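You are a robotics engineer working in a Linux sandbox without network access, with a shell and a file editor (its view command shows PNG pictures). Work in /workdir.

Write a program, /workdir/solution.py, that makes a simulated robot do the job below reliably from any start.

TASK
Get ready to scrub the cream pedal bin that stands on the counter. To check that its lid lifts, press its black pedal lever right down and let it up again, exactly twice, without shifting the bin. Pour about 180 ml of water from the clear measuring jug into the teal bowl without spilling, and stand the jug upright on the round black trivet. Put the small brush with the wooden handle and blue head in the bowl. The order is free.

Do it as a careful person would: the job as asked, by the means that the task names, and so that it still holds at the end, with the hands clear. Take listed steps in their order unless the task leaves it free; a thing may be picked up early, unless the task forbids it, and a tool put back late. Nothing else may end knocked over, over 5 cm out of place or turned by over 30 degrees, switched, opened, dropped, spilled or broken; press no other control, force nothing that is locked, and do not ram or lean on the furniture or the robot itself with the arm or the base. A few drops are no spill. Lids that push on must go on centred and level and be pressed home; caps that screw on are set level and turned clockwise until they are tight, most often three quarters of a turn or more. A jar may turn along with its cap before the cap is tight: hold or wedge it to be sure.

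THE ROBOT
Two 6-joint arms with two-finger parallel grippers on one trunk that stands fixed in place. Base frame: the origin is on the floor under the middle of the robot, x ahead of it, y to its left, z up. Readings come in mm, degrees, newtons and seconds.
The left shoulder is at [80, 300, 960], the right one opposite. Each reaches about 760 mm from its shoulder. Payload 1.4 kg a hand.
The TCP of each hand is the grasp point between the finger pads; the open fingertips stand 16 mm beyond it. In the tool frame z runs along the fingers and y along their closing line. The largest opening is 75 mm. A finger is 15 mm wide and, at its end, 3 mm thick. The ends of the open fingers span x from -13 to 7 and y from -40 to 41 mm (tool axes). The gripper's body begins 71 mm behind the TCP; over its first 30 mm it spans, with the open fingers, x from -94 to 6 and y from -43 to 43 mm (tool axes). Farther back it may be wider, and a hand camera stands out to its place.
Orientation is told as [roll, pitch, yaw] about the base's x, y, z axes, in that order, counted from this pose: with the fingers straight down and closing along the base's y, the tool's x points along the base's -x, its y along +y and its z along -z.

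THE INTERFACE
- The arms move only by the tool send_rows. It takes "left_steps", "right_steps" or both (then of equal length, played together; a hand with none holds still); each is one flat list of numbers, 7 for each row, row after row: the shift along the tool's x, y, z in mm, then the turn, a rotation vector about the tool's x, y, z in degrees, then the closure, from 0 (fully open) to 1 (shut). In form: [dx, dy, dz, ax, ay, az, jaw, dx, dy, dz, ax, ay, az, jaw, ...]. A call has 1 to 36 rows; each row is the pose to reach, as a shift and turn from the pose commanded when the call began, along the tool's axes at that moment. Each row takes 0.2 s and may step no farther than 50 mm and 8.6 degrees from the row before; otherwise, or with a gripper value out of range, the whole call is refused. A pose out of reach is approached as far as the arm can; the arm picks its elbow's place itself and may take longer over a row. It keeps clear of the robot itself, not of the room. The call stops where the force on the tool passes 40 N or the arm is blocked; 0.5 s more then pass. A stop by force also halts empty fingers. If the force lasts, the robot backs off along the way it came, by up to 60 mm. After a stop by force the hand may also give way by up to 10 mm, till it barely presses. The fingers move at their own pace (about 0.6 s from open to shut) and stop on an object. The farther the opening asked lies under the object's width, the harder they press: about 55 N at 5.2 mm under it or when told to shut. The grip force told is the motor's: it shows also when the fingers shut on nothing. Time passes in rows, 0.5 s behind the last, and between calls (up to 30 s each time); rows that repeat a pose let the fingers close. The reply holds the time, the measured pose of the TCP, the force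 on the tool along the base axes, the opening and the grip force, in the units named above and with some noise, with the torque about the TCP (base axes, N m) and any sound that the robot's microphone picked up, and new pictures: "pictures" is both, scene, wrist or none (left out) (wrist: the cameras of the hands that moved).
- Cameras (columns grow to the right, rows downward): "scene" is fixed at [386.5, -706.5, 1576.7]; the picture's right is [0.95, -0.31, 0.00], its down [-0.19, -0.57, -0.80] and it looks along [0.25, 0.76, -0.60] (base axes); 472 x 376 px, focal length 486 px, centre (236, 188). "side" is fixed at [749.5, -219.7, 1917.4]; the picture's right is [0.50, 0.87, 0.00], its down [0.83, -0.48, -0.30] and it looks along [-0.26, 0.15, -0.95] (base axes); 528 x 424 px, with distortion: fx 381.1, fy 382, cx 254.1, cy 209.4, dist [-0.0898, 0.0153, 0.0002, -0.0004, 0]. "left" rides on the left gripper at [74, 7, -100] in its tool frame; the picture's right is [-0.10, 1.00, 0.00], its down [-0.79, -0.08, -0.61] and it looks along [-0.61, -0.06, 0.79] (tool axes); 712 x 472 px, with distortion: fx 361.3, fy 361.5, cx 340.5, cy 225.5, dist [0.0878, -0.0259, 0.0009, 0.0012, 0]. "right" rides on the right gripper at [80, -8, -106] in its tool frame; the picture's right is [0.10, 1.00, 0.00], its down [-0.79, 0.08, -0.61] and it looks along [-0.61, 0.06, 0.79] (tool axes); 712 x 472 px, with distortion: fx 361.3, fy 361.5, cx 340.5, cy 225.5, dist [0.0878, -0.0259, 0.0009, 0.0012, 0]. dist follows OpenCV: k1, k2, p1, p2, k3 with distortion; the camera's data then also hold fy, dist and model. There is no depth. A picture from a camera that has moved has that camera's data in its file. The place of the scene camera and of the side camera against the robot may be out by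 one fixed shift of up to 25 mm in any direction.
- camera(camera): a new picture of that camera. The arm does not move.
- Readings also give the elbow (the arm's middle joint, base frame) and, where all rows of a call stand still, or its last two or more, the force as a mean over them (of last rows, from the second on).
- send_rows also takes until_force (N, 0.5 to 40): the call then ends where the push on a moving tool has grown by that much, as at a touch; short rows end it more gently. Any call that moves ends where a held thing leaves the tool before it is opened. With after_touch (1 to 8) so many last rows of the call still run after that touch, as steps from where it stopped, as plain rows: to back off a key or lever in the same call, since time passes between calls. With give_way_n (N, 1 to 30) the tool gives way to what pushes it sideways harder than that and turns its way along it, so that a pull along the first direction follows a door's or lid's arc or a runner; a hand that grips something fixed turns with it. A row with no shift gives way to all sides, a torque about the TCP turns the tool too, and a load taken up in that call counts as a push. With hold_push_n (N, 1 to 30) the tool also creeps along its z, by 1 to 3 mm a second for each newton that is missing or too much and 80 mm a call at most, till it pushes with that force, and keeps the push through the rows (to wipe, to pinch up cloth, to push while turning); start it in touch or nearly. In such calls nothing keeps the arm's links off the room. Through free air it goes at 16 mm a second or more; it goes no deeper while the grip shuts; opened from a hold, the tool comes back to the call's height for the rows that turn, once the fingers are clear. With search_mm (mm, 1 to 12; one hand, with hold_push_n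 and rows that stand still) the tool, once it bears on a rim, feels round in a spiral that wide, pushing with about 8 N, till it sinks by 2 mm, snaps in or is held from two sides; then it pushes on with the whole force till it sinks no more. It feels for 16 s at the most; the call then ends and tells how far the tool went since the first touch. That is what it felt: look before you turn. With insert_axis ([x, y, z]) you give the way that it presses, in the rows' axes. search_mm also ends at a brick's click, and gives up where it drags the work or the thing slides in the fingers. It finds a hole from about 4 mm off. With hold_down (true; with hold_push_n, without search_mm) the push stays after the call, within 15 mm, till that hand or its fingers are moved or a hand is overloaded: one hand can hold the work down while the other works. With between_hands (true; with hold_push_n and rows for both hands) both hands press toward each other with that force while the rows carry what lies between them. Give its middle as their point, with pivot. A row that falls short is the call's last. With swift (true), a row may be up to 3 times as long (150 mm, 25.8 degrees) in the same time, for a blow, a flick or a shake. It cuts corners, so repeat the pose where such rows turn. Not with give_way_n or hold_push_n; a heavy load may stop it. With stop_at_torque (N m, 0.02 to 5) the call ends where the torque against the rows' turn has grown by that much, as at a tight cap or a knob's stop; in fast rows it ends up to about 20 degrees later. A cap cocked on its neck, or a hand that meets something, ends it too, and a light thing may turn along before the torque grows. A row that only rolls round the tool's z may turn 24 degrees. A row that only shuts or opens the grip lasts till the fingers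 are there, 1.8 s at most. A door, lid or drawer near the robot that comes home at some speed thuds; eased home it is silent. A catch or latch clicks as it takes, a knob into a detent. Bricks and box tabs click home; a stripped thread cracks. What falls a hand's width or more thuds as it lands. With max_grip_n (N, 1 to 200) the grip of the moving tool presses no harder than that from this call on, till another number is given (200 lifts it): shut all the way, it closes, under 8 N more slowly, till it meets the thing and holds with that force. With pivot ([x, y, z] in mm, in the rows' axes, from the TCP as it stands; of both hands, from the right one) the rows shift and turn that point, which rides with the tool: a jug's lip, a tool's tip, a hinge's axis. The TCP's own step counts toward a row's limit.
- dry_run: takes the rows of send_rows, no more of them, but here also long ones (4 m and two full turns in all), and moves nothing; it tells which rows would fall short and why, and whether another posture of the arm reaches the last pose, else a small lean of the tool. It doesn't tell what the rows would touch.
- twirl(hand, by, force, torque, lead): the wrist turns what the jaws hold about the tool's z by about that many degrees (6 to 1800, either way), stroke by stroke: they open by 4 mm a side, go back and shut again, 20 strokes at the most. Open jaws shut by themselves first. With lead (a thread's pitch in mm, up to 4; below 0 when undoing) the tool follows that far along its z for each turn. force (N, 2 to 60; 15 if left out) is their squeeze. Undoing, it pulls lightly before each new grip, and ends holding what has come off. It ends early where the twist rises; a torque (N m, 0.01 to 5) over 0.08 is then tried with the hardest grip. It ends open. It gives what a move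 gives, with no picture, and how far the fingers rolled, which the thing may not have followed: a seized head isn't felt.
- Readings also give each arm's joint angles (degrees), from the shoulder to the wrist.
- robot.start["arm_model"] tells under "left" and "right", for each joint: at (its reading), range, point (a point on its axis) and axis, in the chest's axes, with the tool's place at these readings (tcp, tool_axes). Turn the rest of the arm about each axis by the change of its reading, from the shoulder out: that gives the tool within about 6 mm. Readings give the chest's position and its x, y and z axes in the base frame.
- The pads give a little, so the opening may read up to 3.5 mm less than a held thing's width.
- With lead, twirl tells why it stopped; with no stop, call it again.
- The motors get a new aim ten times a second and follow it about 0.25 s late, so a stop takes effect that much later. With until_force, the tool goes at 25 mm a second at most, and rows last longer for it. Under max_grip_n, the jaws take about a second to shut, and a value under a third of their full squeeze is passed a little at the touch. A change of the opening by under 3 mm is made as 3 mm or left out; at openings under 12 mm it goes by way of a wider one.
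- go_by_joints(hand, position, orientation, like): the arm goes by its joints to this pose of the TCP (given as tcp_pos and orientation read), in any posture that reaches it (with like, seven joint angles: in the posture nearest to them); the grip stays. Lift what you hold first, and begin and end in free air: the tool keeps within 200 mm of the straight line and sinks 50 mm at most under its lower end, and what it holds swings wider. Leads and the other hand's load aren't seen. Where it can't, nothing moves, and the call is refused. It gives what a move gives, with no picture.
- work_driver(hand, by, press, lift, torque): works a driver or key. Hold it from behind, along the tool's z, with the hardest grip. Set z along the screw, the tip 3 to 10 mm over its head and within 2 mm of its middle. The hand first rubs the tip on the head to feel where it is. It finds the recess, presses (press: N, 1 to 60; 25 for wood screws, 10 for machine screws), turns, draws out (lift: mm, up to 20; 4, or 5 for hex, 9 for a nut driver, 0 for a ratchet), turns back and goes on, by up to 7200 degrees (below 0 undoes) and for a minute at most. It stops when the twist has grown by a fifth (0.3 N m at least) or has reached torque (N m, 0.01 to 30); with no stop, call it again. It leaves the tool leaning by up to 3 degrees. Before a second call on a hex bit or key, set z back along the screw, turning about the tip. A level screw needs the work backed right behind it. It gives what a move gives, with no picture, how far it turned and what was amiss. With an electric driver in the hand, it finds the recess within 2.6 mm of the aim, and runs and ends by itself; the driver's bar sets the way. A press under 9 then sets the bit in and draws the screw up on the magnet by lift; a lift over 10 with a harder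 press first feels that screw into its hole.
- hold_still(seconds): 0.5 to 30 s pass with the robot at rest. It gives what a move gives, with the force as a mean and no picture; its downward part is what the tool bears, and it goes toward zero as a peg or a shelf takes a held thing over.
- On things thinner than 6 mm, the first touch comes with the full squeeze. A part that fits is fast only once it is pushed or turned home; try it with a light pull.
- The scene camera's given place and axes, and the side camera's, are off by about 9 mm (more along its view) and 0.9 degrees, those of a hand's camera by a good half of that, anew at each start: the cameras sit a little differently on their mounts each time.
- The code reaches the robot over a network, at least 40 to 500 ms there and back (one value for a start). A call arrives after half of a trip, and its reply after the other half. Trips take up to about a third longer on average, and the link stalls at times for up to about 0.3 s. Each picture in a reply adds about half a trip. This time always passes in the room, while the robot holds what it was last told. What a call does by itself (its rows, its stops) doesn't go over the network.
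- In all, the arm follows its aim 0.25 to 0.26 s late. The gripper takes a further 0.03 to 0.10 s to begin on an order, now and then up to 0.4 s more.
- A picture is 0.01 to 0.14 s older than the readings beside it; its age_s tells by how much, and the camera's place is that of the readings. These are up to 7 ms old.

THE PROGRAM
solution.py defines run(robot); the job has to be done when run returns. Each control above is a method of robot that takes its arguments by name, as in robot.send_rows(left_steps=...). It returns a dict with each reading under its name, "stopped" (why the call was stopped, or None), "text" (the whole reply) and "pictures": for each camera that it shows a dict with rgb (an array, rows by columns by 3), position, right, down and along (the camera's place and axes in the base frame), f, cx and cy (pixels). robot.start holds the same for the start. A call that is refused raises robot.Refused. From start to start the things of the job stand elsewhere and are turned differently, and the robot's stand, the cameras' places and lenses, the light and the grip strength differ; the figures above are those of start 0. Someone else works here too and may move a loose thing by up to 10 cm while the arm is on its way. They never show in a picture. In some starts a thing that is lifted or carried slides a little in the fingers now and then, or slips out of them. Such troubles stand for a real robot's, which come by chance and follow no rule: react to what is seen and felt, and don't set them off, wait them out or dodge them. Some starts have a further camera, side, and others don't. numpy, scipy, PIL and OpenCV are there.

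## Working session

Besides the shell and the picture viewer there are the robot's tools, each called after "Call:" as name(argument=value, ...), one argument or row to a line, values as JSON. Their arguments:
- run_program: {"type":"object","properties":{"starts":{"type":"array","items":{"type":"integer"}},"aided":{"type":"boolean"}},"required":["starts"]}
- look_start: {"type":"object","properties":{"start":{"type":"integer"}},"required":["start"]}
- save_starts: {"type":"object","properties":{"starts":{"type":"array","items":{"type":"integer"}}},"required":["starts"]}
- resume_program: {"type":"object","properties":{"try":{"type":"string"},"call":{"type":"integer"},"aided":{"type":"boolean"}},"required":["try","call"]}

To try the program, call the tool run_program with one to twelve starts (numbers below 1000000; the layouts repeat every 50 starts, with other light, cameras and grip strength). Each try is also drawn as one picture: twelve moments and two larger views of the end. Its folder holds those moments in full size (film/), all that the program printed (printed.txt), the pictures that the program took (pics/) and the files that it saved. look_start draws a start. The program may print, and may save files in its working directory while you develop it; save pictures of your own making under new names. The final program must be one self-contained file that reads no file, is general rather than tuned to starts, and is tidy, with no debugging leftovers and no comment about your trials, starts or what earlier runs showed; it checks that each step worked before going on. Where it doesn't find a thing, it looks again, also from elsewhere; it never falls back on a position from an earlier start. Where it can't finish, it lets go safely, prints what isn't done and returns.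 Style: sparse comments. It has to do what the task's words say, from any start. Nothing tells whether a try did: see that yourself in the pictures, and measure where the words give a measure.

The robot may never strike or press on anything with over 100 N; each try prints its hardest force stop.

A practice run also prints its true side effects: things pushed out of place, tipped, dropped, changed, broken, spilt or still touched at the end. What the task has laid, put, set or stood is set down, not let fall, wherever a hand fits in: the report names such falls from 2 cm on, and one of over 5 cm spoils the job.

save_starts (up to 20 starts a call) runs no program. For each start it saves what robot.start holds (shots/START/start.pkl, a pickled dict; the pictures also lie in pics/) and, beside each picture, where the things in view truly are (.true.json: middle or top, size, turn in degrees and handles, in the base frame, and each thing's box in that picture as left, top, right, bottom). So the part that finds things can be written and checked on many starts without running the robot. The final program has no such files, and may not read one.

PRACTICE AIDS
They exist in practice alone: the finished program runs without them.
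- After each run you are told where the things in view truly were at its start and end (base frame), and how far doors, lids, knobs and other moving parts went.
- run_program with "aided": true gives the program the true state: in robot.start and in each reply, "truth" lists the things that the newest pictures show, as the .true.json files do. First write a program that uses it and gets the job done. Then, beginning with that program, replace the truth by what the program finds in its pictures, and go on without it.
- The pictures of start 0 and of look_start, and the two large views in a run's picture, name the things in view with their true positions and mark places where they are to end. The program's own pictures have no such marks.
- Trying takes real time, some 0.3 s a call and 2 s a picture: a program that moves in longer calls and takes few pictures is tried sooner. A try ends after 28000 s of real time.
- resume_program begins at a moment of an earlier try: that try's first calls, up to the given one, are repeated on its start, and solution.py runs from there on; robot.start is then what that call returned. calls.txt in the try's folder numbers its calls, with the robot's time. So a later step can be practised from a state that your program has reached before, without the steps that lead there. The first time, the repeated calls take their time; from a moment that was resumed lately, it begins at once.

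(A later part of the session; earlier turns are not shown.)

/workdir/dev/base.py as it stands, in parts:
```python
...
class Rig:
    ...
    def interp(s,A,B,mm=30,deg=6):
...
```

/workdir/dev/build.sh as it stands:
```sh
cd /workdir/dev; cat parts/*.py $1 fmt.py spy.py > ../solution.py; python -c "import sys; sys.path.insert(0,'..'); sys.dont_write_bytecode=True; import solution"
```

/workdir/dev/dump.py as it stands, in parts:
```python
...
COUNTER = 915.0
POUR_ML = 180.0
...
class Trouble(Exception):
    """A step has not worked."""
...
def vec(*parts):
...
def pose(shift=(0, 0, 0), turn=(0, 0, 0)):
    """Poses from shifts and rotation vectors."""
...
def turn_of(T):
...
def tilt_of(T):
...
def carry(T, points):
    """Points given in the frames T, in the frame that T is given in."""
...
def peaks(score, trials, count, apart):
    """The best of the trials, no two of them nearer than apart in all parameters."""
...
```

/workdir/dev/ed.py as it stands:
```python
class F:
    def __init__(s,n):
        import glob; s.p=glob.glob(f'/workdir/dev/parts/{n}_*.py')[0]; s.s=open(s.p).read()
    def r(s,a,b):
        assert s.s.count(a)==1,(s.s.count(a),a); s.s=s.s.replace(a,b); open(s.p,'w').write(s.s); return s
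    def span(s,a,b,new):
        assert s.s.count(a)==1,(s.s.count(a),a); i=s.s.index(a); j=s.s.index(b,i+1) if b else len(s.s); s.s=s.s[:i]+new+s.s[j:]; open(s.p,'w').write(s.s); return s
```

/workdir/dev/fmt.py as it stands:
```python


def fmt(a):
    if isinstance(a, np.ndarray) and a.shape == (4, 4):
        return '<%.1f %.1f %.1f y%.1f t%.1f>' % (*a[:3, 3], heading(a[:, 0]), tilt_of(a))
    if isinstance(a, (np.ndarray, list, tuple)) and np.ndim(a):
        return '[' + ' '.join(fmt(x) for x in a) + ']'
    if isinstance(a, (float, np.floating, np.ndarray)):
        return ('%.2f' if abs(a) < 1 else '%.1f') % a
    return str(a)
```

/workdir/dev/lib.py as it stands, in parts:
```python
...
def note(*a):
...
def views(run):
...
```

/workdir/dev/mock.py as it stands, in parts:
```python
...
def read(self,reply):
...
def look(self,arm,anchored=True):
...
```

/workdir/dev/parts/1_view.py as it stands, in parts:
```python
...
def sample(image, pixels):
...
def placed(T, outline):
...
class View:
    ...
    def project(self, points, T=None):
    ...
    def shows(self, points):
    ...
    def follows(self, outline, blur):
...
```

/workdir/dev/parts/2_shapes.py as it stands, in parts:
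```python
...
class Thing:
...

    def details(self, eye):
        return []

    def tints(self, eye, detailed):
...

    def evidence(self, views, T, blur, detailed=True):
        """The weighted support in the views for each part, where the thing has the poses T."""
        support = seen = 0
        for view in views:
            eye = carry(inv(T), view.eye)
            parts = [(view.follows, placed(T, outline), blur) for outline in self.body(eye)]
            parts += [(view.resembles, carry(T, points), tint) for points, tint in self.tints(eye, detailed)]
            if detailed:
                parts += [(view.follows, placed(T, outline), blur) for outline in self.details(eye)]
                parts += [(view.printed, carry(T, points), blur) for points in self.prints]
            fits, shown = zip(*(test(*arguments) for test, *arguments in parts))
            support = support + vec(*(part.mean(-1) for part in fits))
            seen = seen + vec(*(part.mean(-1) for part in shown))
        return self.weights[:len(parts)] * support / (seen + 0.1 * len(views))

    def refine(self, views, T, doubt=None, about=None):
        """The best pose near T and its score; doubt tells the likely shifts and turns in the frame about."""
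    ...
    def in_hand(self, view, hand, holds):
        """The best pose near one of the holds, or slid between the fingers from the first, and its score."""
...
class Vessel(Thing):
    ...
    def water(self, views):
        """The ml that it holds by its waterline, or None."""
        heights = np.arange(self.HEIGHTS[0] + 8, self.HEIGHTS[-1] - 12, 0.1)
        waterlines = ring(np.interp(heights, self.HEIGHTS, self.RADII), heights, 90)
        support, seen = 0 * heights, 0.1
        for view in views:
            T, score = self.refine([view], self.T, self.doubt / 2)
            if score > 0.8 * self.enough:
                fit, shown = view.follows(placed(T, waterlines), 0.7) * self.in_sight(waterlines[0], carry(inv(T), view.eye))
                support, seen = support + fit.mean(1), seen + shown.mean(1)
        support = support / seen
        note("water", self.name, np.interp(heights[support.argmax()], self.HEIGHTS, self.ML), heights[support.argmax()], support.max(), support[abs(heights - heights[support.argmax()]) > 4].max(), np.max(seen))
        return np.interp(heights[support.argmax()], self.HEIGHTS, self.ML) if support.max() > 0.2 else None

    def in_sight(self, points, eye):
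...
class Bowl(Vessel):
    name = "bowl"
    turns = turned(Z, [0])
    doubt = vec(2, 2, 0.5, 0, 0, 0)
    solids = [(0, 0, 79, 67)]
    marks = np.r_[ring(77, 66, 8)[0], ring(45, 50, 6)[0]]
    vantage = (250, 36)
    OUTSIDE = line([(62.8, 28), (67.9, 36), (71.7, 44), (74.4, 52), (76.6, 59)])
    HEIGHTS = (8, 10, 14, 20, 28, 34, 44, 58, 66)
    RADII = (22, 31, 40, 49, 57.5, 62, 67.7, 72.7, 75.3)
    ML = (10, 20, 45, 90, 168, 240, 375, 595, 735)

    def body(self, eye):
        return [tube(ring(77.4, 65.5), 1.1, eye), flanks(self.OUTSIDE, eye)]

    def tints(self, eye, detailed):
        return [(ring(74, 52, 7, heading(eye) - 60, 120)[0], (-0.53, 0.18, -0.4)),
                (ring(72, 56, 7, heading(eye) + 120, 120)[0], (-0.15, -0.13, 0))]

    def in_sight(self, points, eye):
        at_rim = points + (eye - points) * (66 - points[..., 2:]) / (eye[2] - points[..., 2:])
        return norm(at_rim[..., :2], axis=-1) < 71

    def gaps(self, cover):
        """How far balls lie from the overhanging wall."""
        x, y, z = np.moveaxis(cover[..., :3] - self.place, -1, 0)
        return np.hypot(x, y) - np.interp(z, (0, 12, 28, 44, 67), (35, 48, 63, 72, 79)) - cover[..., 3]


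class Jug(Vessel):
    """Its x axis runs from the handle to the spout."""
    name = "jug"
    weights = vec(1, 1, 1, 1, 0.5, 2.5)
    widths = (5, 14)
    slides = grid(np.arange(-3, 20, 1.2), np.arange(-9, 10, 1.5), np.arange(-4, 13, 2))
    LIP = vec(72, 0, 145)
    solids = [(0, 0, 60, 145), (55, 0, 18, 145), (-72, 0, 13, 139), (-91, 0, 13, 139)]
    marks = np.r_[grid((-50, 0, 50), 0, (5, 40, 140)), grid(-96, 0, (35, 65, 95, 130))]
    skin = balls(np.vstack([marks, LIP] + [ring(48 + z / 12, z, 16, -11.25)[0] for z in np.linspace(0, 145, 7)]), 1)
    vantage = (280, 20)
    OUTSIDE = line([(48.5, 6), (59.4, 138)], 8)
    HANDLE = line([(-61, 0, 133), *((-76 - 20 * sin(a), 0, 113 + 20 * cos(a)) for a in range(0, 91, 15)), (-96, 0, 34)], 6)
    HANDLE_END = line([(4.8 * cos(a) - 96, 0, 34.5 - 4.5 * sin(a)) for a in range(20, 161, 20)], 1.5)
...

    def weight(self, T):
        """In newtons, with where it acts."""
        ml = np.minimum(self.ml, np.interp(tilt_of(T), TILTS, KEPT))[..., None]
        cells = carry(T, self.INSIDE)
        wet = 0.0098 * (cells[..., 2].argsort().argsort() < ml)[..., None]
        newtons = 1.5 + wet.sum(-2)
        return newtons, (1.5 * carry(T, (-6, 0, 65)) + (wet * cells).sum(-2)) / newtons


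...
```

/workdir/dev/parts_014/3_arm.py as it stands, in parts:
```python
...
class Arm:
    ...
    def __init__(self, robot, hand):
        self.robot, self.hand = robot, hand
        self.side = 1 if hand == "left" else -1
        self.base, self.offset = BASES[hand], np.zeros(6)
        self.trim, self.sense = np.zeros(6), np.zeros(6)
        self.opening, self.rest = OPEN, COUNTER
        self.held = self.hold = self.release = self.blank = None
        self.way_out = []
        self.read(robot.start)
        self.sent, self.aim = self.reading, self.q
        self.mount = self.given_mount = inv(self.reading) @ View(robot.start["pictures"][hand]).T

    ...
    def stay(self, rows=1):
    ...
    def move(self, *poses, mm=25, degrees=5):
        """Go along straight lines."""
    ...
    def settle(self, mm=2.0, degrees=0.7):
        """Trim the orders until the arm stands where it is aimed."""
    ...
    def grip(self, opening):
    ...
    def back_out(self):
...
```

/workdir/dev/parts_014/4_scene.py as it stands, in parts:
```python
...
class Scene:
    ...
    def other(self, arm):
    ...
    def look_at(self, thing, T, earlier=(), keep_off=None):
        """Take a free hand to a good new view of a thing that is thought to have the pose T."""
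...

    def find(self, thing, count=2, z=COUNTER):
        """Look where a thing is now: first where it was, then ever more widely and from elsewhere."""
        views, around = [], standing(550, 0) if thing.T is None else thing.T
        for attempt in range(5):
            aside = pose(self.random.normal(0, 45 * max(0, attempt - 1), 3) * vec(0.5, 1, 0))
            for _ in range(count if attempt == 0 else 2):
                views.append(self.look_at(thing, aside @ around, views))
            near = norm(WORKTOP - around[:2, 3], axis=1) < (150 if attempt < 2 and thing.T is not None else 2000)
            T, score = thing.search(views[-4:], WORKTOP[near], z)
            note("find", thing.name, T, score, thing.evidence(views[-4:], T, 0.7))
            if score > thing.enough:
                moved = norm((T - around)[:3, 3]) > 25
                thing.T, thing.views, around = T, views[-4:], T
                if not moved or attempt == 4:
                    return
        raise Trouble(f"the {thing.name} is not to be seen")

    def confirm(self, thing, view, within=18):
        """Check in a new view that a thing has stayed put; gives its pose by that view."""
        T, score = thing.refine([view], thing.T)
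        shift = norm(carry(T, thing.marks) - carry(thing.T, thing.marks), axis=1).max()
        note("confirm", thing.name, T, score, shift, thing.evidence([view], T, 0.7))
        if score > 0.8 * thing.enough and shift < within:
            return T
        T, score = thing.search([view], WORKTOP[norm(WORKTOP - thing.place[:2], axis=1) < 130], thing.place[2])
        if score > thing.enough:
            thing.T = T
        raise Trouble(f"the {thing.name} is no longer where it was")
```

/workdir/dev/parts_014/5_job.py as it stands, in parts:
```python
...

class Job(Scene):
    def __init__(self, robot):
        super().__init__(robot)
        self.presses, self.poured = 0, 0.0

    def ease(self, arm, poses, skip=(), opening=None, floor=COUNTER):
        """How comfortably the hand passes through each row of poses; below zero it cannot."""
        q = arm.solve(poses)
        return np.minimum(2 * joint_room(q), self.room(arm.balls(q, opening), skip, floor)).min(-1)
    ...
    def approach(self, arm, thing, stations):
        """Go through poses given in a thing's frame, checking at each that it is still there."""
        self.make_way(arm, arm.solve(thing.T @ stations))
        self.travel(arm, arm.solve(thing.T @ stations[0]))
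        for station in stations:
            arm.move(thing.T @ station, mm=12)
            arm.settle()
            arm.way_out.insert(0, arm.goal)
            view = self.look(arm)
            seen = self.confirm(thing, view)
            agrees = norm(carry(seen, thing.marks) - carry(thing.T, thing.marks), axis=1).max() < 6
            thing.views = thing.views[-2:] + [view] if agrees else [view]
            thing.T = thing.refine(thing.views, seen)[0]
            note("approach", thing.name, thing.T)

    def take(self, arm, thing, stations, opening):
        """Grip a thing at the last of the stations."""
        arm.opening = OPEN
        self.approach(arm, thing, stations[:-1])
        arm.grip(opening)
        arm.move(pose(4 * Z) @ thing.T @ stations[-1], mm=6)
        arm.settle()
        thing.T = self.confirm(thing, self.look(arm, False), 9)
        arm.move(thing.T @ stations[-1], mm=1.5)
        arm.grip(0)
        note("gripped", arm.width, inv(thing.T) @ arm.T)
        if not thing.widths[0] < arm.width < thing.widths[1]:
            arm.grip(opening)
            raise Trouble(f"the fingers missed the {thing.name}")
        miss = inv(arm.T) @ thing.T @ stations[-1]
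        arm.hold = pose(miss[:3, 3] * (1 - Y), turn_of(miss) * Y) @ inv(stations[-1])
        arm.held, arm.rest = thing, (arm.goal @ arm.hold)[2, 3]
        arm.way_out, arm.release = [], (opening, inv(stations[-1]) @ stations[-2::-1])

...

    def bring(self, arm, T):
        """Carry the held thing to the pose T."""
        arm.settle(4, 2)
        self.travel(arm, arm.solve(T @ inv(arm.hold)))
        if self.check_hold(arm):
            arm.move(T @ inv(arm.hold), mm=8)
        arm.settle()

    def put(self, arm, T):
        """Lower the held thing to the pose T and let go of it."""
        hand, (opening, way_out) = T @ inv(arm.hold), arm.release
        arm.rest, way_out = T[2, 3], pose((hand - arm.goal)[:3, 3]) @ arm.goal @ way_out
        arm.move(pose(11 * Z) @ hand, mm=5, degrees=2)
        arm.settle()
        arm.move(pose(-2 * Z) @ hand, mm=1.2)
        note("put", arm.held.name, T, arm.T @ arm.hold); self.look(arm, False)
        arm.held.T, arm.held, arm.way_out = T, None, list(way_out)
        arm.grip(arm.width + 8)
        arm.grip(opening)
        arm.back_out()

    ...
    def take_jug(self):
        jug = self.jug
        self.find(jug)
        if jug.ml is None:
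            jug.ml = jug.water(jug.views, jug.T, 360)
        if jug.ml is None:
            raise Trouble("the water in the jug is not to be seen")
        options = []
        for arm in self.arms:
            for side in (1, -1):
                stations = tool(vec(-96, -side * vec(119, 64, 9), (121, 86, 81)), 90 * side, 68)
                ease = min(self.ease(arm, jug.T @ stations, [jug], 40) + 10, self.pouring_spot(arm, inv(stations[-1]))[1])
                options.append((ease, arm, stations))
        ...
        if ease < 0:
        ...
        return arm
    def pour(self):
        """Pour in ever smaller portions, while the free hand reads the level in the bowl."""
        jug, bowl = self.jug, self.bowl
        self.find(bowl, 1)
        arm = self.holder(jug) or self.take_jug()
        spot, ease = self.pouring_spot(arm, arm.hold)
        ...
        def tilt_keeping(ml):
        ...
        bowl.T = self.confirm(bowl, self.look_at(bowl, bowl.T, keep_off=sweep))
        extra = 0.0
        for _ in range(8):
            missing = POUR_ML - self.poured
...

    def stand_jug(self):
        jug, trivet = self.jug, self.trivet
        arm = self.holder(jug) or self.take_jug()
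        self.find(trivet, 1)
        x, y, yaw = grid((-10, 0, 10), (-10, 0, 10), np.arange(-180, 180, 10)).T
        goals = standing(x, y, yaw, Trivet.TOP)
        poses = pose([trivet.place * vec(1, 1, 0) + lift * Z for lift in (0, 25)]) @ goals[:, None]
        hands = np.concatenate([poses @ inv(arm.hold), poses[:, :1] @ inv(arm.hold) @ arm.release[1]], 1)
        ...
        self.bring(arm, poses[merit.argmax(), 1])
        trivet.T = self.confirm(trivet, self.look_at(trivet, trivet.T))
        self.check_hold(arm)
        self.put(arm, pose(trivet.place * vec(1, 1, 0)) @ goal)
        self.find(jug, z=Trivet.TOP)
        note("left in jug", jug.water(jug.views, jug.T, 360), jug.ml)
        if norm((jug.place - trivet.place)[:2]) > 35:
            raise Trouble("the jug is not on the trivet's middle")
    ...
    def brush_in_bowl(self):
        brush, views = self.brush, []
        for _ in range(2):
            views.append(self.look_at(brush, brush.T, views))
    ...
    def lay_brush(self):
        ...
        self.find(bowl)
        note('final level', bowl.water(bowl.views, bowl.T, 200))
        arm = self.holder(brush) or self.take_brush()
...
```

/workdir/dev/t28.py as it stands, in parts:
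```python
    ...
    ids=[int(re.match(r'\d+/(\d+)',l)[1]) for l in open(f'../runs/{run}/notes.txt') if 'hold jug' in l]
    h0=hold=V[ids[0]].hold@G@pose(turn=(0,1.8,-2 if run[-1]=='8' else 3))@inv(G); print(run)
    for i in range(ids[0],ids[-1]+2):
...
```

```bash
cd /workdir/dev; cat > p.py <<'E'
from ed import F
F(2).r('''fit, shown = view.follows(placed(T, waterlines), 0.7) * self.in_sight(waterlines[0], carry(inv(T), view.eye))
                support, seen = support + fit.mean(1), seen + shown.mean(1)''','''in_sight = self.in_sight(waterlines[0], carry(inv(T), view.eye))
                fit, shown = (np.array(view.follows(placed(T, waterlines), 0.7)) * in_sight).mean(2)
                support, seen = support + fit, seen + shown''').r("return np.True_","return True").r("self.slides, 3, 3)","self.slides, 8, 2.5)")
E
python p.py; sed -i "s/pose(turn=(0,1.8,-2 if run\[-1\]=='8' else 3))/pose((.7,0,0),(0,1.8,-1.2 if run[-1]=='8' else 3.6))/" t28.py; python t28.py
```

```text
014_start0
20 [0.19 0.62 2.7] [-0.38 -0.07 -0.70] 0.29 0.92 tilt 1.9 3 [-0.66 2.2 5.8]
22 [0.10 0.18 0.88] [0.96 0.46 0.94] 0.29 1.1 tilt 2.8 3 [-3.1 2.6 2.8]
24 [0.28 0.07 -1.4] [1.3 -0.19 1.8] 0.27 0.82 tilt 44.0 45 [-3.9 4.2 2.2]
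25 [-1.0 -5.1 -4.8] [-9.0 -1.1 0.67] 0.24 0.43 tilt 72.1 74 [3.5 4.6 1.0]
27 [-0.14 0.91 -2.0] [2.9 0.45 -0.28] 0.30 1.0 tilt 44.8 45 [-2.3 3.1 1.6]
28 [0.34 0.39 -4.9] [2.9 -0.75 0.93] 0.28 0.87 tilt 76.1 77 [-4.4 3.9 0.71]
30 [0.43 -4.5 -17.5] [-0.01 -0.35 0.03] 0.19 0.42 tilt 43.8 45 [1.1 -1.8 -5.5]
31 [0.47 -10.2 -15.4] [-1.1 -0.50 -1.1] 0.21 0.25 tilt 78.8 80 [8.0 3.2 -1.8]
34 [0.75 -2.7 -11.0] [5.0 -0.30 1.1] 0.29 1.0 tilt 12.3 12 [-3.4 2.7 2.2]
36 [0.42 -2.1 -11.5] [5.0 -0.53 0.85] 0.32 0.99 tilt 13.7 13 [-2.9 4.8 0.65]
37 [0.84 -2.1 -11.6] [4.8 -1.5 2.1] 0.31 0.93 tilt 10.8 9 [-3.1 3.6 -3.7]
0.7979714870452881
water jug 245.6 35.4 0.31 0.15 11.9
water jug 245.6 35.4 0.30 0.11 4.6
water bowl 162.2 27.4 0.43 0.20 0.60
water bowl 190.8 29.9 0.44 0.18 0.60
water bowl 214.8 31.9 0.44 0.18 0.60
water bowl 216.0 32.0 0.50 0.15 0.61
water bowl 212.4 31.7 0.36 0.17 0.60
empty
water bowl 120.2 23.1 0.18 0.15 0.35
water bowl 433.1 47.7 0.14 0.12 0.57
water bowl 492.9 51.5 0.12 0.08 0.31
water bowl 496.0 51.7 0.13 0.12 0.64
water bowl 66.8 16.9 0.20 0.10 0.60
014_start8
20 [0.14 5.9 -0.21] [2.2 0.51 0.53] 0.37 1.2 tilt 2.4 2 [7.0 -3.1 -0.79]
22 [-0.60 7.6 -0.32] [2.0 0.48 -0.40] 0.31 1.1 tilt 2.2 4 [7.7 -0.42 2.6]
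24 [-0.06 4.7 -0.31] [1.9 0.63 0.70] 0.35 1.3 tilt 44.5 44 [4.7 -1.7 2.3]
25 [-0.04 5.2 -0.43] [2.2 0.55 0.60] 0.39 1.4 tilt 73.4 73 [3.8 -1.00 2.7]
27 [-0.71 3.3 1.3] [0.95 0.92 0.71] 0.37 1.3 tilt 44.0 43 [1.7 -1.8 3.2]
28 [-0.18 4.3 1.0] [1.2 0.72 0.80] 0.39 1.4 tilt 77.3 77 [3.8 -2.8 3.4]
30 [-0.06 4.1 0.74] [1.5 0.76 0.94] 0.37 1.4 tilt 44.4 44 [2.7 -1.1 3.1]
31 [-0.16 4.8 0.80] [1.4 0.67 0.68] 0.41 1.4 tilt 79.8 79 [4.4 -2.7 3.0]
33 [-0.84 8.1 0.15] [2.3 0.72 -0.61] 0.36 1.4 tilt 44.3 44 [2.2 1.4 2.7]
34 [-0.12 4.5 0.73] [1.4 0.65 0.89] 0.41 1.4 tilt 82.3 82 [4.7 -2.1 2.5]
36 [-1.1 7.2 0.41] [1.7 0.55 -0.42] 0.36 1.4 tilt 44.1 44 [2.7 0.58 3.1]
37 [-0.10 4.5 0.68] [1.5 0.63 0.89] 0.44 1.4 tilt 83.4 83 [4.6 -2.0 2.5]
40 [-0.87 8.8 -0.76] [2.6 0.44 -0.66] 0.35 1.2 tilt 3.0 6 [5.9 0.22 -0.31]
42 [-0.27 6.2 1.1] [0.95 0.71 0.42] 0.34 1.1 tilt 5.5 7 [4.7 -0.58 0.66]
43 [-0.19 8.1 -0.53] [2.3 0.32 -0.18] 0.33 1.1 tilt 3.3 6 [5.3 0.60 -1.8]
0.8046495914459229
water jug 251.6 36.2 0.31 0.15 9.2
water jug 250.8 36.1 0.36 0.18 3.7
water bowl 143.6 25.5 0.32 0.07 0.59
water bowl 172.8 28.4 0.30 0.07 0.59
water bowl 194.4 30.2 0.30 0.09 0.59
water bowl 207.6 31.3 0.29 0.12 0.59
water bowl 222.0 32.5 0.28 0.13 0.59
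water bowl 236.4 33.7 0.53 0.17 0.64
empty
water bowl 69.8 17.3 0.17 0.14 0.45
water bowl 69.0 17.2 0.17 0.15 0.59
water bowl 436.3 47.9 0.16 0.14 0.56
water bowl 76.5 18.2 0.21 0.09 0.67
water bowl 60.8 16.1 0.13 0.07 0.59
010_start2
44 [-0.60 -4.8 0.59] [-0.09 -0.02 -0.16] 0.34 1.1 tilt 1.6 2 [0.81 -7.7 2.4]
46 [-0.59 -4.9 0.12] [0.16 -0.05 0.05] 0.30 1.1 tilt 3.4 3 [-0.59 -4.9 0.42]
48 [0.22 -6.2 0.11] [-0.01 -0.07 0.96] 0.33 1.1 tilt 38.8 40 [-0.60 -2.8 2.1]
49 [-0.49 -5.1 0.60] [-0.05 0.14 0.25] 0.33 1.2 tilt 67.3 68 [0.39 -3.5 3.1]
51 [-0.32 -5.0 1.5] [-0.10 0.42 -0.29] 0.35 1.2 tilt 40.5 41 [1.3 -5.1 2.0]
52 [-0.43 -5.0 0.70] [-0.09 0.15 0.09] 0.33 1.1 tilt 72.3 73 [0.30 -1.9 1.9]
54 [-0.51 -4.9 1.6] [-0.01 0.60 -0.25] 0.36 1.2 tilt 40.9 41 [1.3 -5.4 1.8]
55 [0.15 -5.6 1.3] [-0.33 0.11 -0.08] 0.36 1.1 tilt 75.2 76 [-0.02 -0.28 2.4]
57 [-0.47 -5.1 0.61] [-0.05 0.17 0.26] 0.35 1.1 tilt 41.1 42 [1.8 -5.8 1.4]
58 [0.11 -5.5 1.3] [-0.37 0.09 -0.14] 0.36 1.1 tilt 76.6 77 [-0.24 0.18 2.2]
64 [0.11 -2.8 -5.0] [-2.0 -0.86 -0.97] 0.33 1.2 tilt 3.5 1 [-0.27 -3.8 5.1]
66 [0.15 -3.0 -5.1] [-2.0 -0.84 -0.78] 0.36 1.2 tilt 1.1 2 [-1.1 -3.8 4.9]
67 [0.10 -2.9 -5.4] [-2.1 -1.2 -0.68] 0.36 1.2 tilt 2.4 0 [-0.27 -3.7 3.4]
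0.8605995178222656
water jug 274.6 39.0 0.32 0.12 23.0
water jug 273.8 38.9 0.32 0.14 5.1
water bowl 126.1 23.7 0.48 0.15 0.68
water bowl 178.8 28.9 0.54 0.18 0.68
water bowl 208.8 31.4 0.54 0.19 0.68
water bowl 224.4 32.7 0.54 0.21 0.68
empty
water bowl 447.3 48.6 0.16 0.12 0.51
water bowl 439.4 48.1 0.16 0.13 0.46
water bowl 425.3 47.2 0.19 0.17 0.58
water bowl 477.1 50.5 0.18 0.17 0.40
water bowl 310.2 39.2 0.14 0.13 0.54
```

```bash
cd /workdir/dev; cat > t33.py <<'E'
from lib import *
G=pose((-96,0,81))
V,L=views('014_start0'); j=Jug()
h0=V[20].hold@G@pose((.7,0,0),(0,1.8,3.6))@inv(G)
for i in (25,28,30,31):
    v=V[i]; A=v.T@inv(v.mount)
    def slid(x): return A@pose(x*(1-Y),x*Y)@h0
    for blur in (3.0,1.5):
      for W in (np.ones(6),vec(0,0,0,0,0,1)):
        xs=peaks(lambda x:j.evidence([v],slid(x),blur)@W,j.slides,6,2.5)
        f=[j.refine([v],slid(x),vec(.5,.2,.5,.4,.5,.2),A) for x in xs]; k=np.argmax([a[1] for a in f]); c=inv(h0@G)@inv(A)@f[k][0]@G
        note(i,blur,W[0],[a[1] for a in f],xs[k],c[:3,3],turn_of(c),j.evidence([v],f[k][0],.7))
E
python t33.py
```

```text
25 3.0 1.0 [0.19 0.21 0.24 0.19 0.19 0.17] [0.60 -7.5 6.0] [-1.0 -5.1 -4.8] [-9.0 -1.1 0.67] [0.41 0.01 0.21 0.33 0.12 0.43]
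25 3.0 0.00 [0.14 0.15 0.20 0.16 0.16 0.14] [3.0 -9.0 2.0] [0.27 -3.4 -4.3] [-10.0 -0.54 1.3] [0.16 0.08 0.28 0.29 0.13 0.29]
25 1.5 1.0 [0.19 0.21 0.17 0.19 0.24 0.16] [0.60 -7.5 6.0] [-1.0 -5.1 -4.8] [-9.0 -1.1 0.67] [0.41 0.01 0.21 0.33 0.12 0.43]
25 1.5 0.00 [0.14 0.15 0.24 0.19 0.15 0.17] [0.60 -7.5 6.0] [-1.0 -5.1 -4.8] [-9.0 -1.1 0.67] [0.41 0.01 0.21 0.33 0.12 0.43]
28 3.0 1.0 [0.18 0.19 0.18 0.18 0.15 0.21] [1.8 -1.5 10.0] [0.04 -9.5 -7.3] [-1.6 -0.80 0.70] [0.48 0.14 0.00 0.30 0.16 0.20]
28 3.0 0.00 [0.18 0.12 0.15 0.12 0.16 0.14] [7.8 -7.5 2.0] [0.13 0.75 -7.8] [-8.4 -0.63 -0.63] [0.20 0.10 0.00 0.32 0.19 0.28]
28 1.5 1.0 [0.18 0.20 0.18 0.28 0.21 0.18] [4.2 4.5 0.00] [0.36 0.26 -5.0] [2.9 -0.75 1.0] [0.15 0.28 0.00 0.27 0.14 0.87]
28 1.5 0.00 [0.28 0.18 0.12 0.16 0.14 0.15] [4.2 4.5 0.00] [0.36 0.26 -5.0] [2.9 -0.75 1.0] [0.15 0.28 0.00 0.27 0.14 0.87]
30 3.0 1.0 [0.17 0.19 0.17 0.18 0.18 0.13] [13.8 0.00 10.0] [0.43 -4.5 -17.5] [-0.01 -0.35 0.03] [0.28 0.15 0.00 0.27 0.01 0.42]
30 3.0 0.00 [0.19 0.16 0.18 0.12 0.17 0.17] [16.2 1.5 10.0] [0.39 -4.6 -17.6] [-0.03 -0.25 0.44] [0.29 0.15 0.00 0.28 0.00 0.42]
30 1.5 1.0 [0.28 0.22 0.19 0.17 0.17 0.18] [6.6 3.0 6.0] [0.30 -1.8 -11.2] [4.9 -0.50 0.56] [0.26 0.10 0.00 0.27 0.07 0.97]
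30 1.5 0.00 [0.22 0.28 0.19 0.18 0.16 0.15] [6.6 3.0 6.0] [0.30 -1.8 -11.2] [4.9 -0.50 0.56] [0.26 0.10 0.00 0.27 0.07 0.97]
31 3.0 1.0 [0.19 0.21 0.20 0.19 0.15 0.20] [10.2 0.00 12.0] [0.47 -10.2 -15.4] [-1.1 -0.50 -1.1] [0.42 0.17 0.00 0.29 0.17 0.25]
31 3.0 0.00 [0.13 0.15 0.14 0.19 0.14 0.15] [6.6 7.5 -2.0] [0.50 4.1 -10.1] [8.8 -1.1 1.4] [0.15 0.24 0.00 0.28 0.14 0.34]
31 1.5 1.0 [0.19 0.21 0.20 0.26 0.19 0.15] [6.6 3.0 6.0] [0.45 -2.3 -10.3] [5.2 0.05 0.79] [0.12 0.18 0.00 0.26 0.04 0.97]
31 1.5 0.00 [0.20 0.26 0.13 0.19 0.15 0.15] [6.6 3.0 6.0] [0.45 -2.3 -10.3] [5.2 0.05 0.79] [0.12 0.18 0.00 0.26 0.04 0.97]
```

```bash
cd /workdir/dev; cat > p.py <<'E'
from ed import F
f=F(2)
f.r("slid(x), 3.0).mean(1), self.slides, 8, 2.5)","slid(x), 1.5).mean(1), self.slides, 8, 2.5)").r("np.arange(-9, 10, 1.5), np.arange(-4, 13, 2))","np.arange(-9, 10, 1.5), np.arange(-4, 13, 1.2))")
f.r("if support.max() > 0.2 else None","if support.max() > 0.24 else None").r("ML = (10, 20, 45, 90, 168, 240, 375, 595, 735)","ML = (5, 15, 38, 80, 165, 238, 373, 590, 730)")
f.r('''    def weight(self, T):
        """In newtons''','''    def seat(self, grasp):
        """The squeeze turns the handle a little toward the hand, and the weight dips the spout."""
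        handle, side = grasp[:3, 3] * (1 - Y), np.sign(grasp[1, 3])
        return pose(handle, (0, 2.0, 1.2 + 2.4 * side)) @ pose(0.5 * X - 3 * side * Y - handle)

    def weight(self, T):
        """In newtons''')
f.r('''    def evidence(self''','''    def seat(self, grasp):
        """How it settles in the fingers of a hand with the pose grasp."""
        return pose()

    def evidence(self''')
F(3).r("self.held = self.hold = self.release = self.blank = None","self.held = self.hold = self.first_hold = self.release = self.blank = None")
F(4).r("moved = norm((T - around)[:3, 3]) > 25","moved = norm((T - around)[:3, 3]) > 15")
g=F(5)
g.span('''        arm.move(pose(4 * Z) @ thing.T''','''    def bring(''','''        arm.move(pose(6 * Z) @ thing.T @ stations[-1], mm=6)
        arm.settle()
        arm.move(thing.T @ stations[-1], mm=1.5)
        arm.grip(0)
        note("gripped", thing.name, arm.width, inv(thing.T) @ arm.T)
        if not thing.widths[0] < arm.width < thing.widths[1]:
            arm.grip(opening)
            raise Trouble(f"the fingers missed the {thing.name}")
        arm.hold = arm.first_hold = slide(inv(arm.T) @ thing.T @ stations[-1]) @ inv(stations[-1]) @ thing.seat(stations[-1])
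        arm.held, arm.rest = thing, (arm.goal @ arm.hold)[2, 3]
        arm.way_out, arm.release = [], (opening, inv(stations[-1]) @ stations[-2::-1])

    def check_hold(self, arm):
        """See how the held thing lies in the fingers; tell whether it has slid."""
        thing, view = arm.held, self.look(arm, False)
        T, score = thing.in_hand(view, arm.T, [arm.first_hold, arm.hold])
        hold = slide(inv(arm.T) @ T @ inv(arm.first_hold)) @ arm.first_hold
        slid = score > 1.05 * thing.enough and thing.shift(hold, arm.hold) > 5
        note("hold", thing.name, T, score, slid, (hold @ inv(arm.first_hold))[:3, 3], turn_of(hold @ inv(arm.first_hold))[1], arm.width)
        if slid:
            arm.hold = hold
        return slid

''')
g.r('''            agrees = norm(carry(seen, thing.marks) - carry(thing.T, thing.marks), axis=1).max() < 6
            thing.views = thing.views[-2:] + [view] if agrees else [view]
''','''            thing.views = thing.views[-1:] + [view] if thing.shift(seen, thing.T) < 6 else [view]
''')
g.r('''class Job(Scene):''','''def slide(change):
    """The part of a change in the tool frame that shut fingers allow."""
    return pose(change[:3, 3] * (1 - Y), turn_of(change) * Y)


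class Job(Scene):''')
F(4).r("shift = norm(carry(T, thing.marks) - carry(thing.T, thing.marks), axis=1).max()","shift = thing.shift(T, thing.T)").r("def confirm(self, thing, view, within=18):","def confirm(self, thing, view):").r("shift < within","shift < 18")
F(2).r('''    def details(self, eye):
        return []
''','''    def shift(self, A, B):
        return norm(carry(A, self.marks) - carry(B, self.marks), axis=1).max()

    def details(self, eye):
        return []
''')
g.r('''        arm.move(pose(11 * Z) @ hand, mm=5, degrees=2)
''','''        arm.move(pose(15 * Z) @ hand, mm=5, degrees=2)
''')
g.r("jug.ml = jug.water(jug.views, jug.T, 360)","jug.ml = jug.water({*self.known, *jug.views})")
g.span('''        extra = 0.0
''','''    def stand_jug''','''        for _ in range(6):
            missing = POUR_ML - self.poured
            if missing < 8:
                return arm.back_out()
            self.check_hold(arm)
            tip(tilt_keeping(jug.ml) - 4, 2)
            tip(tilt_keeping(jug.ml - (missing if missing < 80 else missing - 50)) + 0.3, 0.4)
            arm.stay(20)
            portion = max(0, jug.ml - np.interp(tilt_of(arm.T @ arm.hold), TILTS, KEPT))
            self.poured, jug.ml = self.poured + portion, jug.ml - portion
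            note("tilt", "jug", arm.T @ arm.hold, arm.goal @ arm.hold, self.poured, jug.ml); self.look(arm, False); note("tilt", "jug")
            tip(ready, 2)
            arm.stay(10)
            view = self.look(self.other(arm))
            self.confirm(bowl, view)
            if not self.read_bowl([view]):
                raise Trouble("no water shows in the bowl")
        raise Trouble(f"only {self.poured:.0f} ml came out")

    def read_bowl(self, views):
        """Correct the amount poured by the bowl's level; the jug's tilt tells small differences better."""
        level = self.bowl.water(views)
        if level:
            self.poured += (level - self.poured) * np.interp(abs(level - self.poured), (25, 45), (0.2, 1))
        note("poured", self.poured)
        return level

''')
g.r('''        """Pour in ever smaller portions, while the free hand reads the level in the bowl."""
        jug, bowl = self.jug, self.bowl
        self.find(bowl, 1)
''','''        """Pour in portions that are measured by the jug's tilt, while the free hand watches the bowl."""
        jug, bowl = self.jug, self.bowl
        self.find(bowl)
        if self.poured and not self.read_bowl(bowl.views):
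            self.poured = min(self.poured, 50)
        if self.poured > POUR_ML - 8:
            return
''')
g.r('''        self.find(trivet, 1)
''','''        if trivet.T is None:
            self.find(trivet)
''').r("for lift in (0, 25)","for lift in (0, 35)").r('''        trivet.T = self.confirm(trivet, self.look_at(trivet, trivet.T))
''','''        expected = trivet.place
        self.find(trivet)
        if norm(trivet.place - expected) > 18:
            raise Trouble("the trivet is no longer where it was")
''').r('''        note("left in jug", jug.water(jug.views, jug.T, 360), jug.ml)
''','''        note("left in jug", jug.water(jug.views), jug.ml)
''')
F(4).r("def find(self, thing, count=2, z=COUNTER):","def find(self, thing, z=COUNTER):").r("range(count if attempt == 0 else 2)","range(2)")
E
python p.py; grep -n "shows(" parts/*.py; cat mock.py | head -80
```

```text
parts/1_view.py:77:    def shows(self, points):
exec(open("/workdir/dev/lib.py").read())
import traceback
W={}; TRACE=[]
class MockRobot:
    class Refused(Exception): pass
    def __init__(s,n): s.start=pickle.load(open(f'/workdir/shots/{n}/start.pkl','rb'))
    def send_rows(s,**k):
        (n,rows),=k.items(); r=np.array(rows).reshape(-1,7); assert len(r)<=36 and 0<=r[0,6]<=1
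        P=np.r_[np.eye(4)[None],pose(r[:,:3],r[:,3:6])]; D=inv(P[:-1])@P[1:]; assert norm(D[:,:3,3],axis=1).max()<50 and norm(turn_of(D),axis=1).max()<8.6
        W['rows']+=len(r); return dict(stopped=None,mock=1)
_read=Arm.read
def read(self,reply):
    if 'mock' not in reply: return _read(self,reply)
    m=self.aim-self.offset; self.reading=forward(BASES[self.hand],m-droop(m)); self.width=self.opening
    if self.opening==0 and W.get('taking'): self.width=W['taking'].widths[0]+4
Arm.read=read
_take=Job.take
def take(self,arm,thing,*a): W['taking']=thing; _take(self,arm,thing,*a)
Job.take=take
_put=Job.put
def put(self,arm,T): W[arm.held.name]=T; _put(self,arm,T)
Job.put=put
def look(self,arm,anchored=True):
    v=View.__new__(View); v.T=arm.T@arm.mount; return v
Scene.look=look
Thing.search=lambda s,*a,**k:(W[s.name],.4)
Thing.refine=lambda s,v,T,*a,**k:((T if a else W[s.name]),.4)
Thing.evidence=lambda s,v,T,*a,**k:-norm((T-W[s.name])[...,:3,3],axis=-1)[...,None]*np.ones(2)
Jug.water=lambda s,*a:250.
def bw(s,*a): return W['levels'].pop(0) if W['levels'] else 180.
Bowl.water=bw
def survey(self):
    for arm in self.arms:
        p,yaw,lean,roll=SURVEY[0]; arm.move(pose((-10,0,max(0,COUNTER+55-arm.T[2,3])))@arm.T,tool(p*vec(1,arm.side,1),yaw,lean,roll))
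        v=View(self.robot.start['pictures'][arm.hand]); v.joints,v.width=arm.joints,75; arm.adopt(v); arm.blank=v
    for t in self.things: t.T=W[t.name]
Scene.survey=survey
def note(*a): TRACE.append(' '.join(map(fmt,a)))
def pedal(a): return ''
def world(n,seed):
    t=start_truth(n); W.clear(); W.update(rows=0,levels=[110.,160.,179.],jug=standing(*t['jug']),bowl=standing(*t['bowl']),trivet=standing(*t['trivet']),bin=standing(*t['bin']),brush=standing(*t['brush'])@pose(74*X))
    if not seed: return ''
    r=np.random.default_rng(seed*100+n); C=dict(jug=Jug,bowl=Bowl,trivet=Trivet,brush=Brush,bin=Bin); name=['jug','bowl','trivet','brush'][seed%4]
    sol=lambda k,T:np.array([(*carry(T,(x,y,0))[:2],rad) for x,y,rad,h in C[k].solids])
    oth=np.concatenate([sol(k,W[k]) for k in C if k!=name])
    for i in range(999):
        a=r.uniform(0,360); d=r.uniform(40,100)*vec(cos(a),sin(a),0); T=pose(d)@W[name]; s=sol(name,T)
        if (cdist(s[:,:2],oth[:,:2])-s[:,2:]-oth[:,2]).min()>0 and (s[:,0]-s[:,2]).min()>t['bowl'][0]-(200 if name=='brush' else 180) and (s[:,0]+s[:,2]).max()<t['bowl'][0]+185: W[name]=T; return f'{name}{d[:2].round()}'
    return 'none'
if __name__=='__main__':
  for seed in eval(sys.argv[2]):
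    for n in eval(sys.argv[1]):
        try: w=world(n,seed)
        except KeyError: continue
        TRACE.clear(); t=time.time(); out=[]; _print=print; print=lambda *a:out.append(a[0])
        try: run(MockRobot(n))
        except Exception: out.append(traceback.format_exc()[-600:])
        print=_print
        tr=[l for l in TRACE if l.startswith('TROUBLE')]; shown=min([float(l.split()[3]) for l in TRACE if l.startswith('look_at')]); rt=max(int(l.split()[2]) for l in TRACE if l.startswith('route'))
        if out or tr or len(sys.argv)>3: print(n,seed,w,'%.0fs'%(time.time()-t),W['rows'],'shown',shown,'route',rt,sorted(set(tr)),[o for o in out if 'Not done' not in o])
        if sys.argv[-1]=='v': print('\n'.join(TRACE))
```

```bash
cd /workdir/dev; cat > p.py <<'E'
from ed import F
F(1).r('''    def shows(self, points):
        return sample(self.free, self.project(points))

''','')
F(5).r("note('final level', bowl.water(bowl.views, bowl.T, 200))","note('final level', bowl.water(bowl.views))")
s=open('mock.py').read().replace("Jug.water=","Thing.in_hand=lambda s,v,h,holds:(h@holds[1],.4)\nJug.water=").replace("[110.,160.,179.]","[120.,179.]"); open('mock.py','w').write(s)
open('lib.py','a').write("View.shows=lambda s,p:sample(s.free,s.project(p))\n")
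E
python p.py; time python mock.py 'range(30)' '(0,)'; sh build.sh
```

```text
real	1m1.949s
user	0m59.106s
sys	0m2.938s
```

Call:
run_program(
  starts=[5,17,24,26],
  aided=true,
)

```text
start 5: the program ran to its end; ended at 516 s after 218 calls; force stops 0; side effects: none; picture: runs/019_start5/film.png
truly, at the start (base frame, mm): pedal middle [570.0, 250.0, 954.0], turned to -0.0 degrees (shut 0.0, open 6.0); measuring jug middle [735.0, -267.0, 987.0], turned 97.0 degrees; teal bowl middle [630.0, 30.0, 949.0], turned -90.0 degrees; trivet top [560.0, -190.0, 933.0], turned -90.0 degrees; pastry brush middle [550.0, -48.0, 921.0], turned 0.0 degrees; trivet middle [560.0, -190.0, 924.0], turned -90.0 degrees; pedal bin middle [720.0, 250.0, 1087.0], turned -90.0 degrees; mushroom gills middle [571.0, -524.0, 940.0], turned -90.0 degrees; mushroom gills middle [563.0, -534.0, 940.0], turned -90.0 degrees; mushroom gills middle [590.0, -521.0, 940.0], turned -90.0 degrees; mushroom gills middle [562.0, -556.0, 940.0], turned -90.0 degrees; front right burner knob middle [574.0, 620.0, 848.0], turned to 0.0 degrees (shut 0.0, open 190.0); mushroom gills middle [609.0, -524.0, 940.0], turned -90.0 degrees; mushroom gills middle [566.0, -572.0, 940.0], turned -90.0 degrees; portobello mushroom middle [590.0, -550.0, 933.0], turned -90.0 degrees; mushroom stem middle [590.0, -550.0, 951.0], turned -90.0 degrees
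truly, at the end (base frame, mm): pedal middle [570.0, 250.0, 954.0], turned to -0.0 degrees (shut 0.0, open 6.0); measuring jug middle [545.0, -185.0, 1005.0], turned 153.0 degrees; teal bowl middle [630.0, 30.0, 949.0], turned -90.0 degrees; trivet top [560.0, -190.0, 933.0], turned -90.0 degrees; pastry brush middle [589.0, 56.0, 976.0], turned -29.0 degrees; mushroom gills middle [563.0, -534.0, 940.0], turned -90.0 degrees; mushroom gills middle [562.0, -556.0, 940.0], turned -90.0 degrees; mushroom gills middle [571.0, -524.0, 940.0], turned -90.0 degrees; mushroom gills middle [566.0, -572.0, 940.0], turned -90.0 degrees; mushroom gills middle [590.0, -521.0, 940.0], turned -90.0 degrees; mushroom stem middle [590.0, -550.0, 951.0], turned -90.0 degrees; mushroom gills middle [578.0, -578.0, 940.0], turned -90.0 degrees; portobello mushroom middle [590.0, -550.0, 933.0], turned -90.0 degrees; mushroom gills middle [609.0, -524.0, 940.0], turned -90.0 degrees; mushroom gills middle [602.0, -578.0, 940.0], turned -90.0 degrees; mushroom gills middle [617.0, -534.0, 940.0], turned -90.0 degrees
truly, parts that move: pedal turns from 0 (shut) to 6 (open) degrees: -0 at the start, -0 to 6.5 on the way, -0 at the end; front right burner knob turns from 0 (shut) to 190 (open) degrees: 0 at the start, 0 to 0 on the way, 0 at the end; pedal bin lid turns from 0 (shut) to 94 (open) degrees: -0 at the start, -0 to -0 on the way, -0 at the end; top kitchen unit drawer slides from 0 (shut) to 635 (open) mm: 0 at the start, 0 to 0 on the way, 0 at the end; second kitchen unit drawer slides from 0 (shut) to 635 (open) mm: 0 at the start, 0 to 0 on the way, 0 at the end; back right burner knob turns from 0 (shut) to 190 (open) degrees: 0 at the start, 0 to 0 on the way, 0 at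 the end
Not done: pouring 180 ml into the bowl (no water shows in the bowl)

start 17: the program ran to its end; ended at 422 s after 178 calls; force stops 0; side effects: none; picture: runs/019_start17/film.png
truly, at the start (base frame, mm): pedal middle [570.0, 250.0, 954.0], turned to -0.0 degrees (shut 0.0, open 6.0); measuring jug middle [728.0, -207.0, 987.0], turned -95.0 degrees; teal bowl middle [630.0, 30.0, 949.0], turned -90.0 degrees; trivet top [534.0, -174.0, 933.0], turned -1.0 degrees; pastry brush middle [550.0, -48.0, 921.0], turned 0.0 degrees; trivet middle [534.0, -174.0, 924.0], turned -1.0 degrees; pedal bin middle [720.0, 250.0, 1087.0], turned -90.0 degrees; mushroom gills middle [571.0, -524.0, 940.0], turned -90.0 degrees; mushroom gills middle [563.0, -534.0, 940.0], turned -90.0 degrees; mushroom gills middle [590.0, -521.0, 940.0], turned -90.0 degrees; mushroom gills middle [609.0, -524.0, 940.0], turned -90.0 degrees; portobello mushroom middle [590.0, -550.0, 933.0], turned -90.0 degrees; mushroom stem middle [590.0, -550.0, 951.0], turned -90.0 degrees; mushroom gills middle [617.0, -534.0, 940.0], turned -90.0 degrees; top kitchen unit drawer middle [788.0, 244.0, 790.0], slid to 0.0 (shut 0.0, open 635.0); mushroom gills middle [618.0, -556.0, 940.0], turned -90.0 degrees
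truly, at the end (base frame, mm): pedal middle [570.0, 250.0, 954.0], turned to -0.0 degrees (shut 0.0, open 6.0); measuring jug middle [540.0, -202.0, 1005.0], turned -100.0 degrees; teal bowl middle [630.0, 30.0, 949.0], turned -90.0 degrees; trivet top [534.0, -174.0, 933.0], turned -1.0 degrees; pastry brush middle [582.0, 58.0, 977.0], turned -30.0 degrees; mushroom gills middle [563.0, -534.0, 940.0], turned -90.0 degrees; mushroom gills middle [562.0, -556.0, 940.0], turned -90.0 degrees; mushroom gills middle [571.0, -524.0, 940.0], turned -90.0 degrees; mushroom gills middle [566.0, -572.0, 940.0], turned -90.0 degrees; mushroom gills middle [590.0, -521.0, 940.0], turned -90.0 degrees; mushroom stem middle [590.0, -550.0, 951.0], turned -90.0 degrees; mushroom gills middle [578.0, -578.0, 940.0], turned -90.0 degrees; portobello mushroom middle [590.0, -550.0, 933.0], turned -90.0 degrees; mushroom gills middle [609.0, -524.0, 940.0], turned -90.0 degrees; mushroom gills middle [602.0, -578.0, 940.0], turned -90.0 degrees; mushroom gills middle [617.0, -534.0, 940.0], turned -90.0 degrees
truly, parts that move: pedal turns from 0 (shut) to 6 (open) degrees: -0 at the start, -0 to 6.5 on the way, -0 at the end; top kitchen unit drawer slides from 0 (shut) to 635 (open) mm: 0 at the start, 0 to 0 on the way, 0 at the end; left pot cupboard door turns from 0 (shut) to 108 (open) degrees: 0 at the start, 0 to 0 on the way, 0 at the end; pedal bin lid turns from 0 (shut) to 94 (open) degrees: -0 at the start, -0 to -0 on the way, -0 at the end; second kitchen unit drawer slides from 0 (shut) to 635 (open) mm: 0 at the start, 0 to 0 on the way, 0 at the end

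start 24: the program ran to its end; ended at 333 s after 152 calls; force stops 0; side effects: none; picture: runs/019_start24/film.png
truly, at the start (base frame, mm): pedal middle [520.0, 200.0, 954.0], turned to -0.0 degrees (shut 0.0, open 6.0); measuring jug middle [680.0, -215.0, 987.0], turned -90.0 degrees; teal bowl middle [580.0, -20.0, 949.0], turned -90.0 degrees; trivet top [500.0, -306.0, 933.0], turned -170.0 degrees; pastry brush middle [452.0, -22.0, 921.0], turned -83.0 degrees; trivet middle [500.0, -306.0, 924.0], turned -170.0 degrees; front right burner knob middle [524.0, 570.0, 848.0], turned to 0.0 degrees (shut 0.0, open 190.0); mushroom gills middle [521.0, -574.0, 940.0], turned -90.0 degrees; mushroom gills middle [513.0, -584.0, 940.0], turned -90.0 degrees; mushroom gills middle [540.0, -571.0, 940.0], turned -90.0 degrees; mushroom gills middle [512.0, -606.0, 940.0], turned -90.0 degrees; mushroom gills middle [559.0, -574.0, 940.0], turned -90.0 degrees; portobello mushroom middle [540.0, -600.0, 933.0], turned -90.0 degrees; mushroom stem middle [540.0, -600.0, 951.0], turned -90.0 degrees; mushroom gills middle [516.0, -622.0, 940.0], turned -90.0 degrees; mushroom gills middle [567.0, -584.0, 940.0], turned -90.0 degrees
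truly, at the end (base frame, mm): pedal middle [520.0, 200.0, 954.0], turned to -0.0 degrees (shut 0.0, open 6.0); measuring jug middle [506.0, -319.0, 1005.0], turned -60.0 degrees; teal bowl middle [580.0, -20.0, 949.0], turned -90.0 degrees; trivet top [500.0, -306.0, 933.0], turned -170.0 degrees; pastry brush middle [541.0, 0.0, 977.0], turned -30.0 degrees; trivet middle [500.0, -306.0, 924.0], turned -170.0 degrees; mushroom gills middle [513.0, -584.0, 940.0], turned -90.0 degrees; mushroom gills middle [521.0, -574.0, 940.0], turned -90.0 degrees; mushroom gills middle [512.0, -606.0, 940.0], turned -90.0 degrees; mushroom gills middle [540.0, -571.0, 940.0], turned -90.0 degrees; mushroom gills middle [516.0, -622.0, 940.0], turned -90.0 degrees; mushroom stem middle [540.0, -600.0, 951.0], turned -90.0 degrees; mushroom gills middle [559.0, -574.0, 940.0], turned -90.0 degrees; portobello mushroom middle [540.0, -600.0, 933.0], turned -90.0 degrees; mushroom gills middle [528.0, -628.0, 940.0], turned -90.0 degrees; mushroom gills middle [567.0, -584.0, 940.0], turned -90.0 degrees
truly, parts that move: pedal turns from 0 (shut) to 6 (open) degrees: -0 at the start, -0 to 6.5 on the way, -0 at the end; front right burner knob turns from 0 (shut) to 190 (open) degrees: 0 at the start, 0 to 0 on the way, 0 at the end; left pot cupboard door turns from 0 (shut) to 108 (open) degrees: 0 at the start, 0 to 0 on the way, 0 at the end; pedal bin lid turns from 0 (shut) to 94 (open) degrees: -0 at the start, -0 to -0 on the way, -0 at the end; top kitchen unit drawer slides from 0 (shut) to 635 (open) mm: 0 at the start, 0 to 0 on the way, 0 at the end; second kitchen unit drawer slides from 0 (shut) to 635 (open) mm: 0 at the start, 0 to 0 on the way, 0 at the end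; back right burner knob turns from 0 (shut) to 190 (open) degrees: 0 at the start, 0 to 0 on the way, 0 at the end

start 26: the program ran to its end; ended at 374 s after 177 calls; force stops 0; side effects: none; picture: runs/019_start26/film.png
truly, at the start (base frame, mm): pedal middle [570.0, 350.0, 954.0], turned to -0.0 degrees (shut 0.0, open 6.0); measuring jug middle [730.0, -65.0, 987.0], turned -90.0 degrees; teal bowl middle [630.0, 130.0, 949.0], turned -90.0 degrees; trivet top [544.0, -167.0, 933.0], turned -90.0 degrees; pastry brush middle [550.0, 52.0, 921.0], turned 0.0 degrees; trivet middle [544.0, -167.0, 924.0], turned -90.0 degrees; mushroom gills middle [563.0, -434.0, 940.0], turned -90.0 degrees; mushroom gills middle [571.0, -424.0, 940.0], turned -90.0 degrees; mushroom gills middle [562.0, -456.0, 940.0], turned -90.0 degrees; mushroom gills middle [590.0, -421.0, 940.0], turned -90.0 degrees; mushroom gills middle [566.0, -472.0, 940.0], turned -90.0 degrees; portobello mushroom middle [590.0, -450.0, 933.0], turned -90.0 degrees; mushroom gills middle [609.0, -424.0, 940.0], turned -90.0 degrees; mushroom stem middle [590.0, -450.0, 951.0], turned -90.0 degrees; mushroom gills middle [578.0, -478.0, 940.0], turned -90.0 degrees; mushroom gills middle [617.0, -434.0, 940.0], turned -90.0 degrees
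truly, at the end (base frame, mm): pedal middle [570.0, 350.0, 954.0], turned to -0.0 degrees (shut 0.0, open 6.0); measuring jug middle [547.0, -187.0, 1005.0], turned -69.0 degrees; teal bowl middle [631.0, 130.0, 949.0], turned -91.0 degrees; trivet top [544.0, -167.0, 933.0], turned -90.0 degrees; pastry brush middle [585.0, 147.0, 977.0], turned -20.0 degrees; mushroom gills middle [562.0, -456.0, 940.0], turned -90.0 degrees; mushroom gills middle [563.0, -434.0, 940.0], turned -90.0 degrees; mushroom gills middle [566.0, -472.0, 940.0], turned -90.0 degrees; mushroom gills middle [571.0, -424.0, 940.0], turned -90.0 degrees; mushroom gills middle [578.0, -478.0, 940.0], turned -90.0 degrees; mushroom stem middle [590.0, -450.0, 951.0], turned -90.0 degrees; mushroom gills middle [590.0, -421.0, 940.0], turned -90.0 degrees; portobello mushroom middle [590.0, -450.0, 933.0], turned -90.0 degrees; mushroom gills middle [602.0, -478.0, 940.0], turned -90.0 degrees; mushroom gills middle [609.0, -424.0, 940.0], turned -90.0 degrees; mushroom gills middle [614.0, -472.0, 940.0], turned -90.0 degrees
truly, parts that move: pedal turns from 0 (shut) to 6 (open) degrees: -0 at the start, -0 to 6.5 on the way, -0 at the end; pedal bin lid turns from 0 (shut) to 94 (open) degrees: -0 at the start, -0 to -0 on the way, -0 at the end; top kitchen unit drawer slides from 0 (shut) to 635 (open) mm: 0 at the start, 0 to 0 on the way, 0 at the end
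Not done: pouring 180 ml into the bowl (the bowl is out of reach)
```

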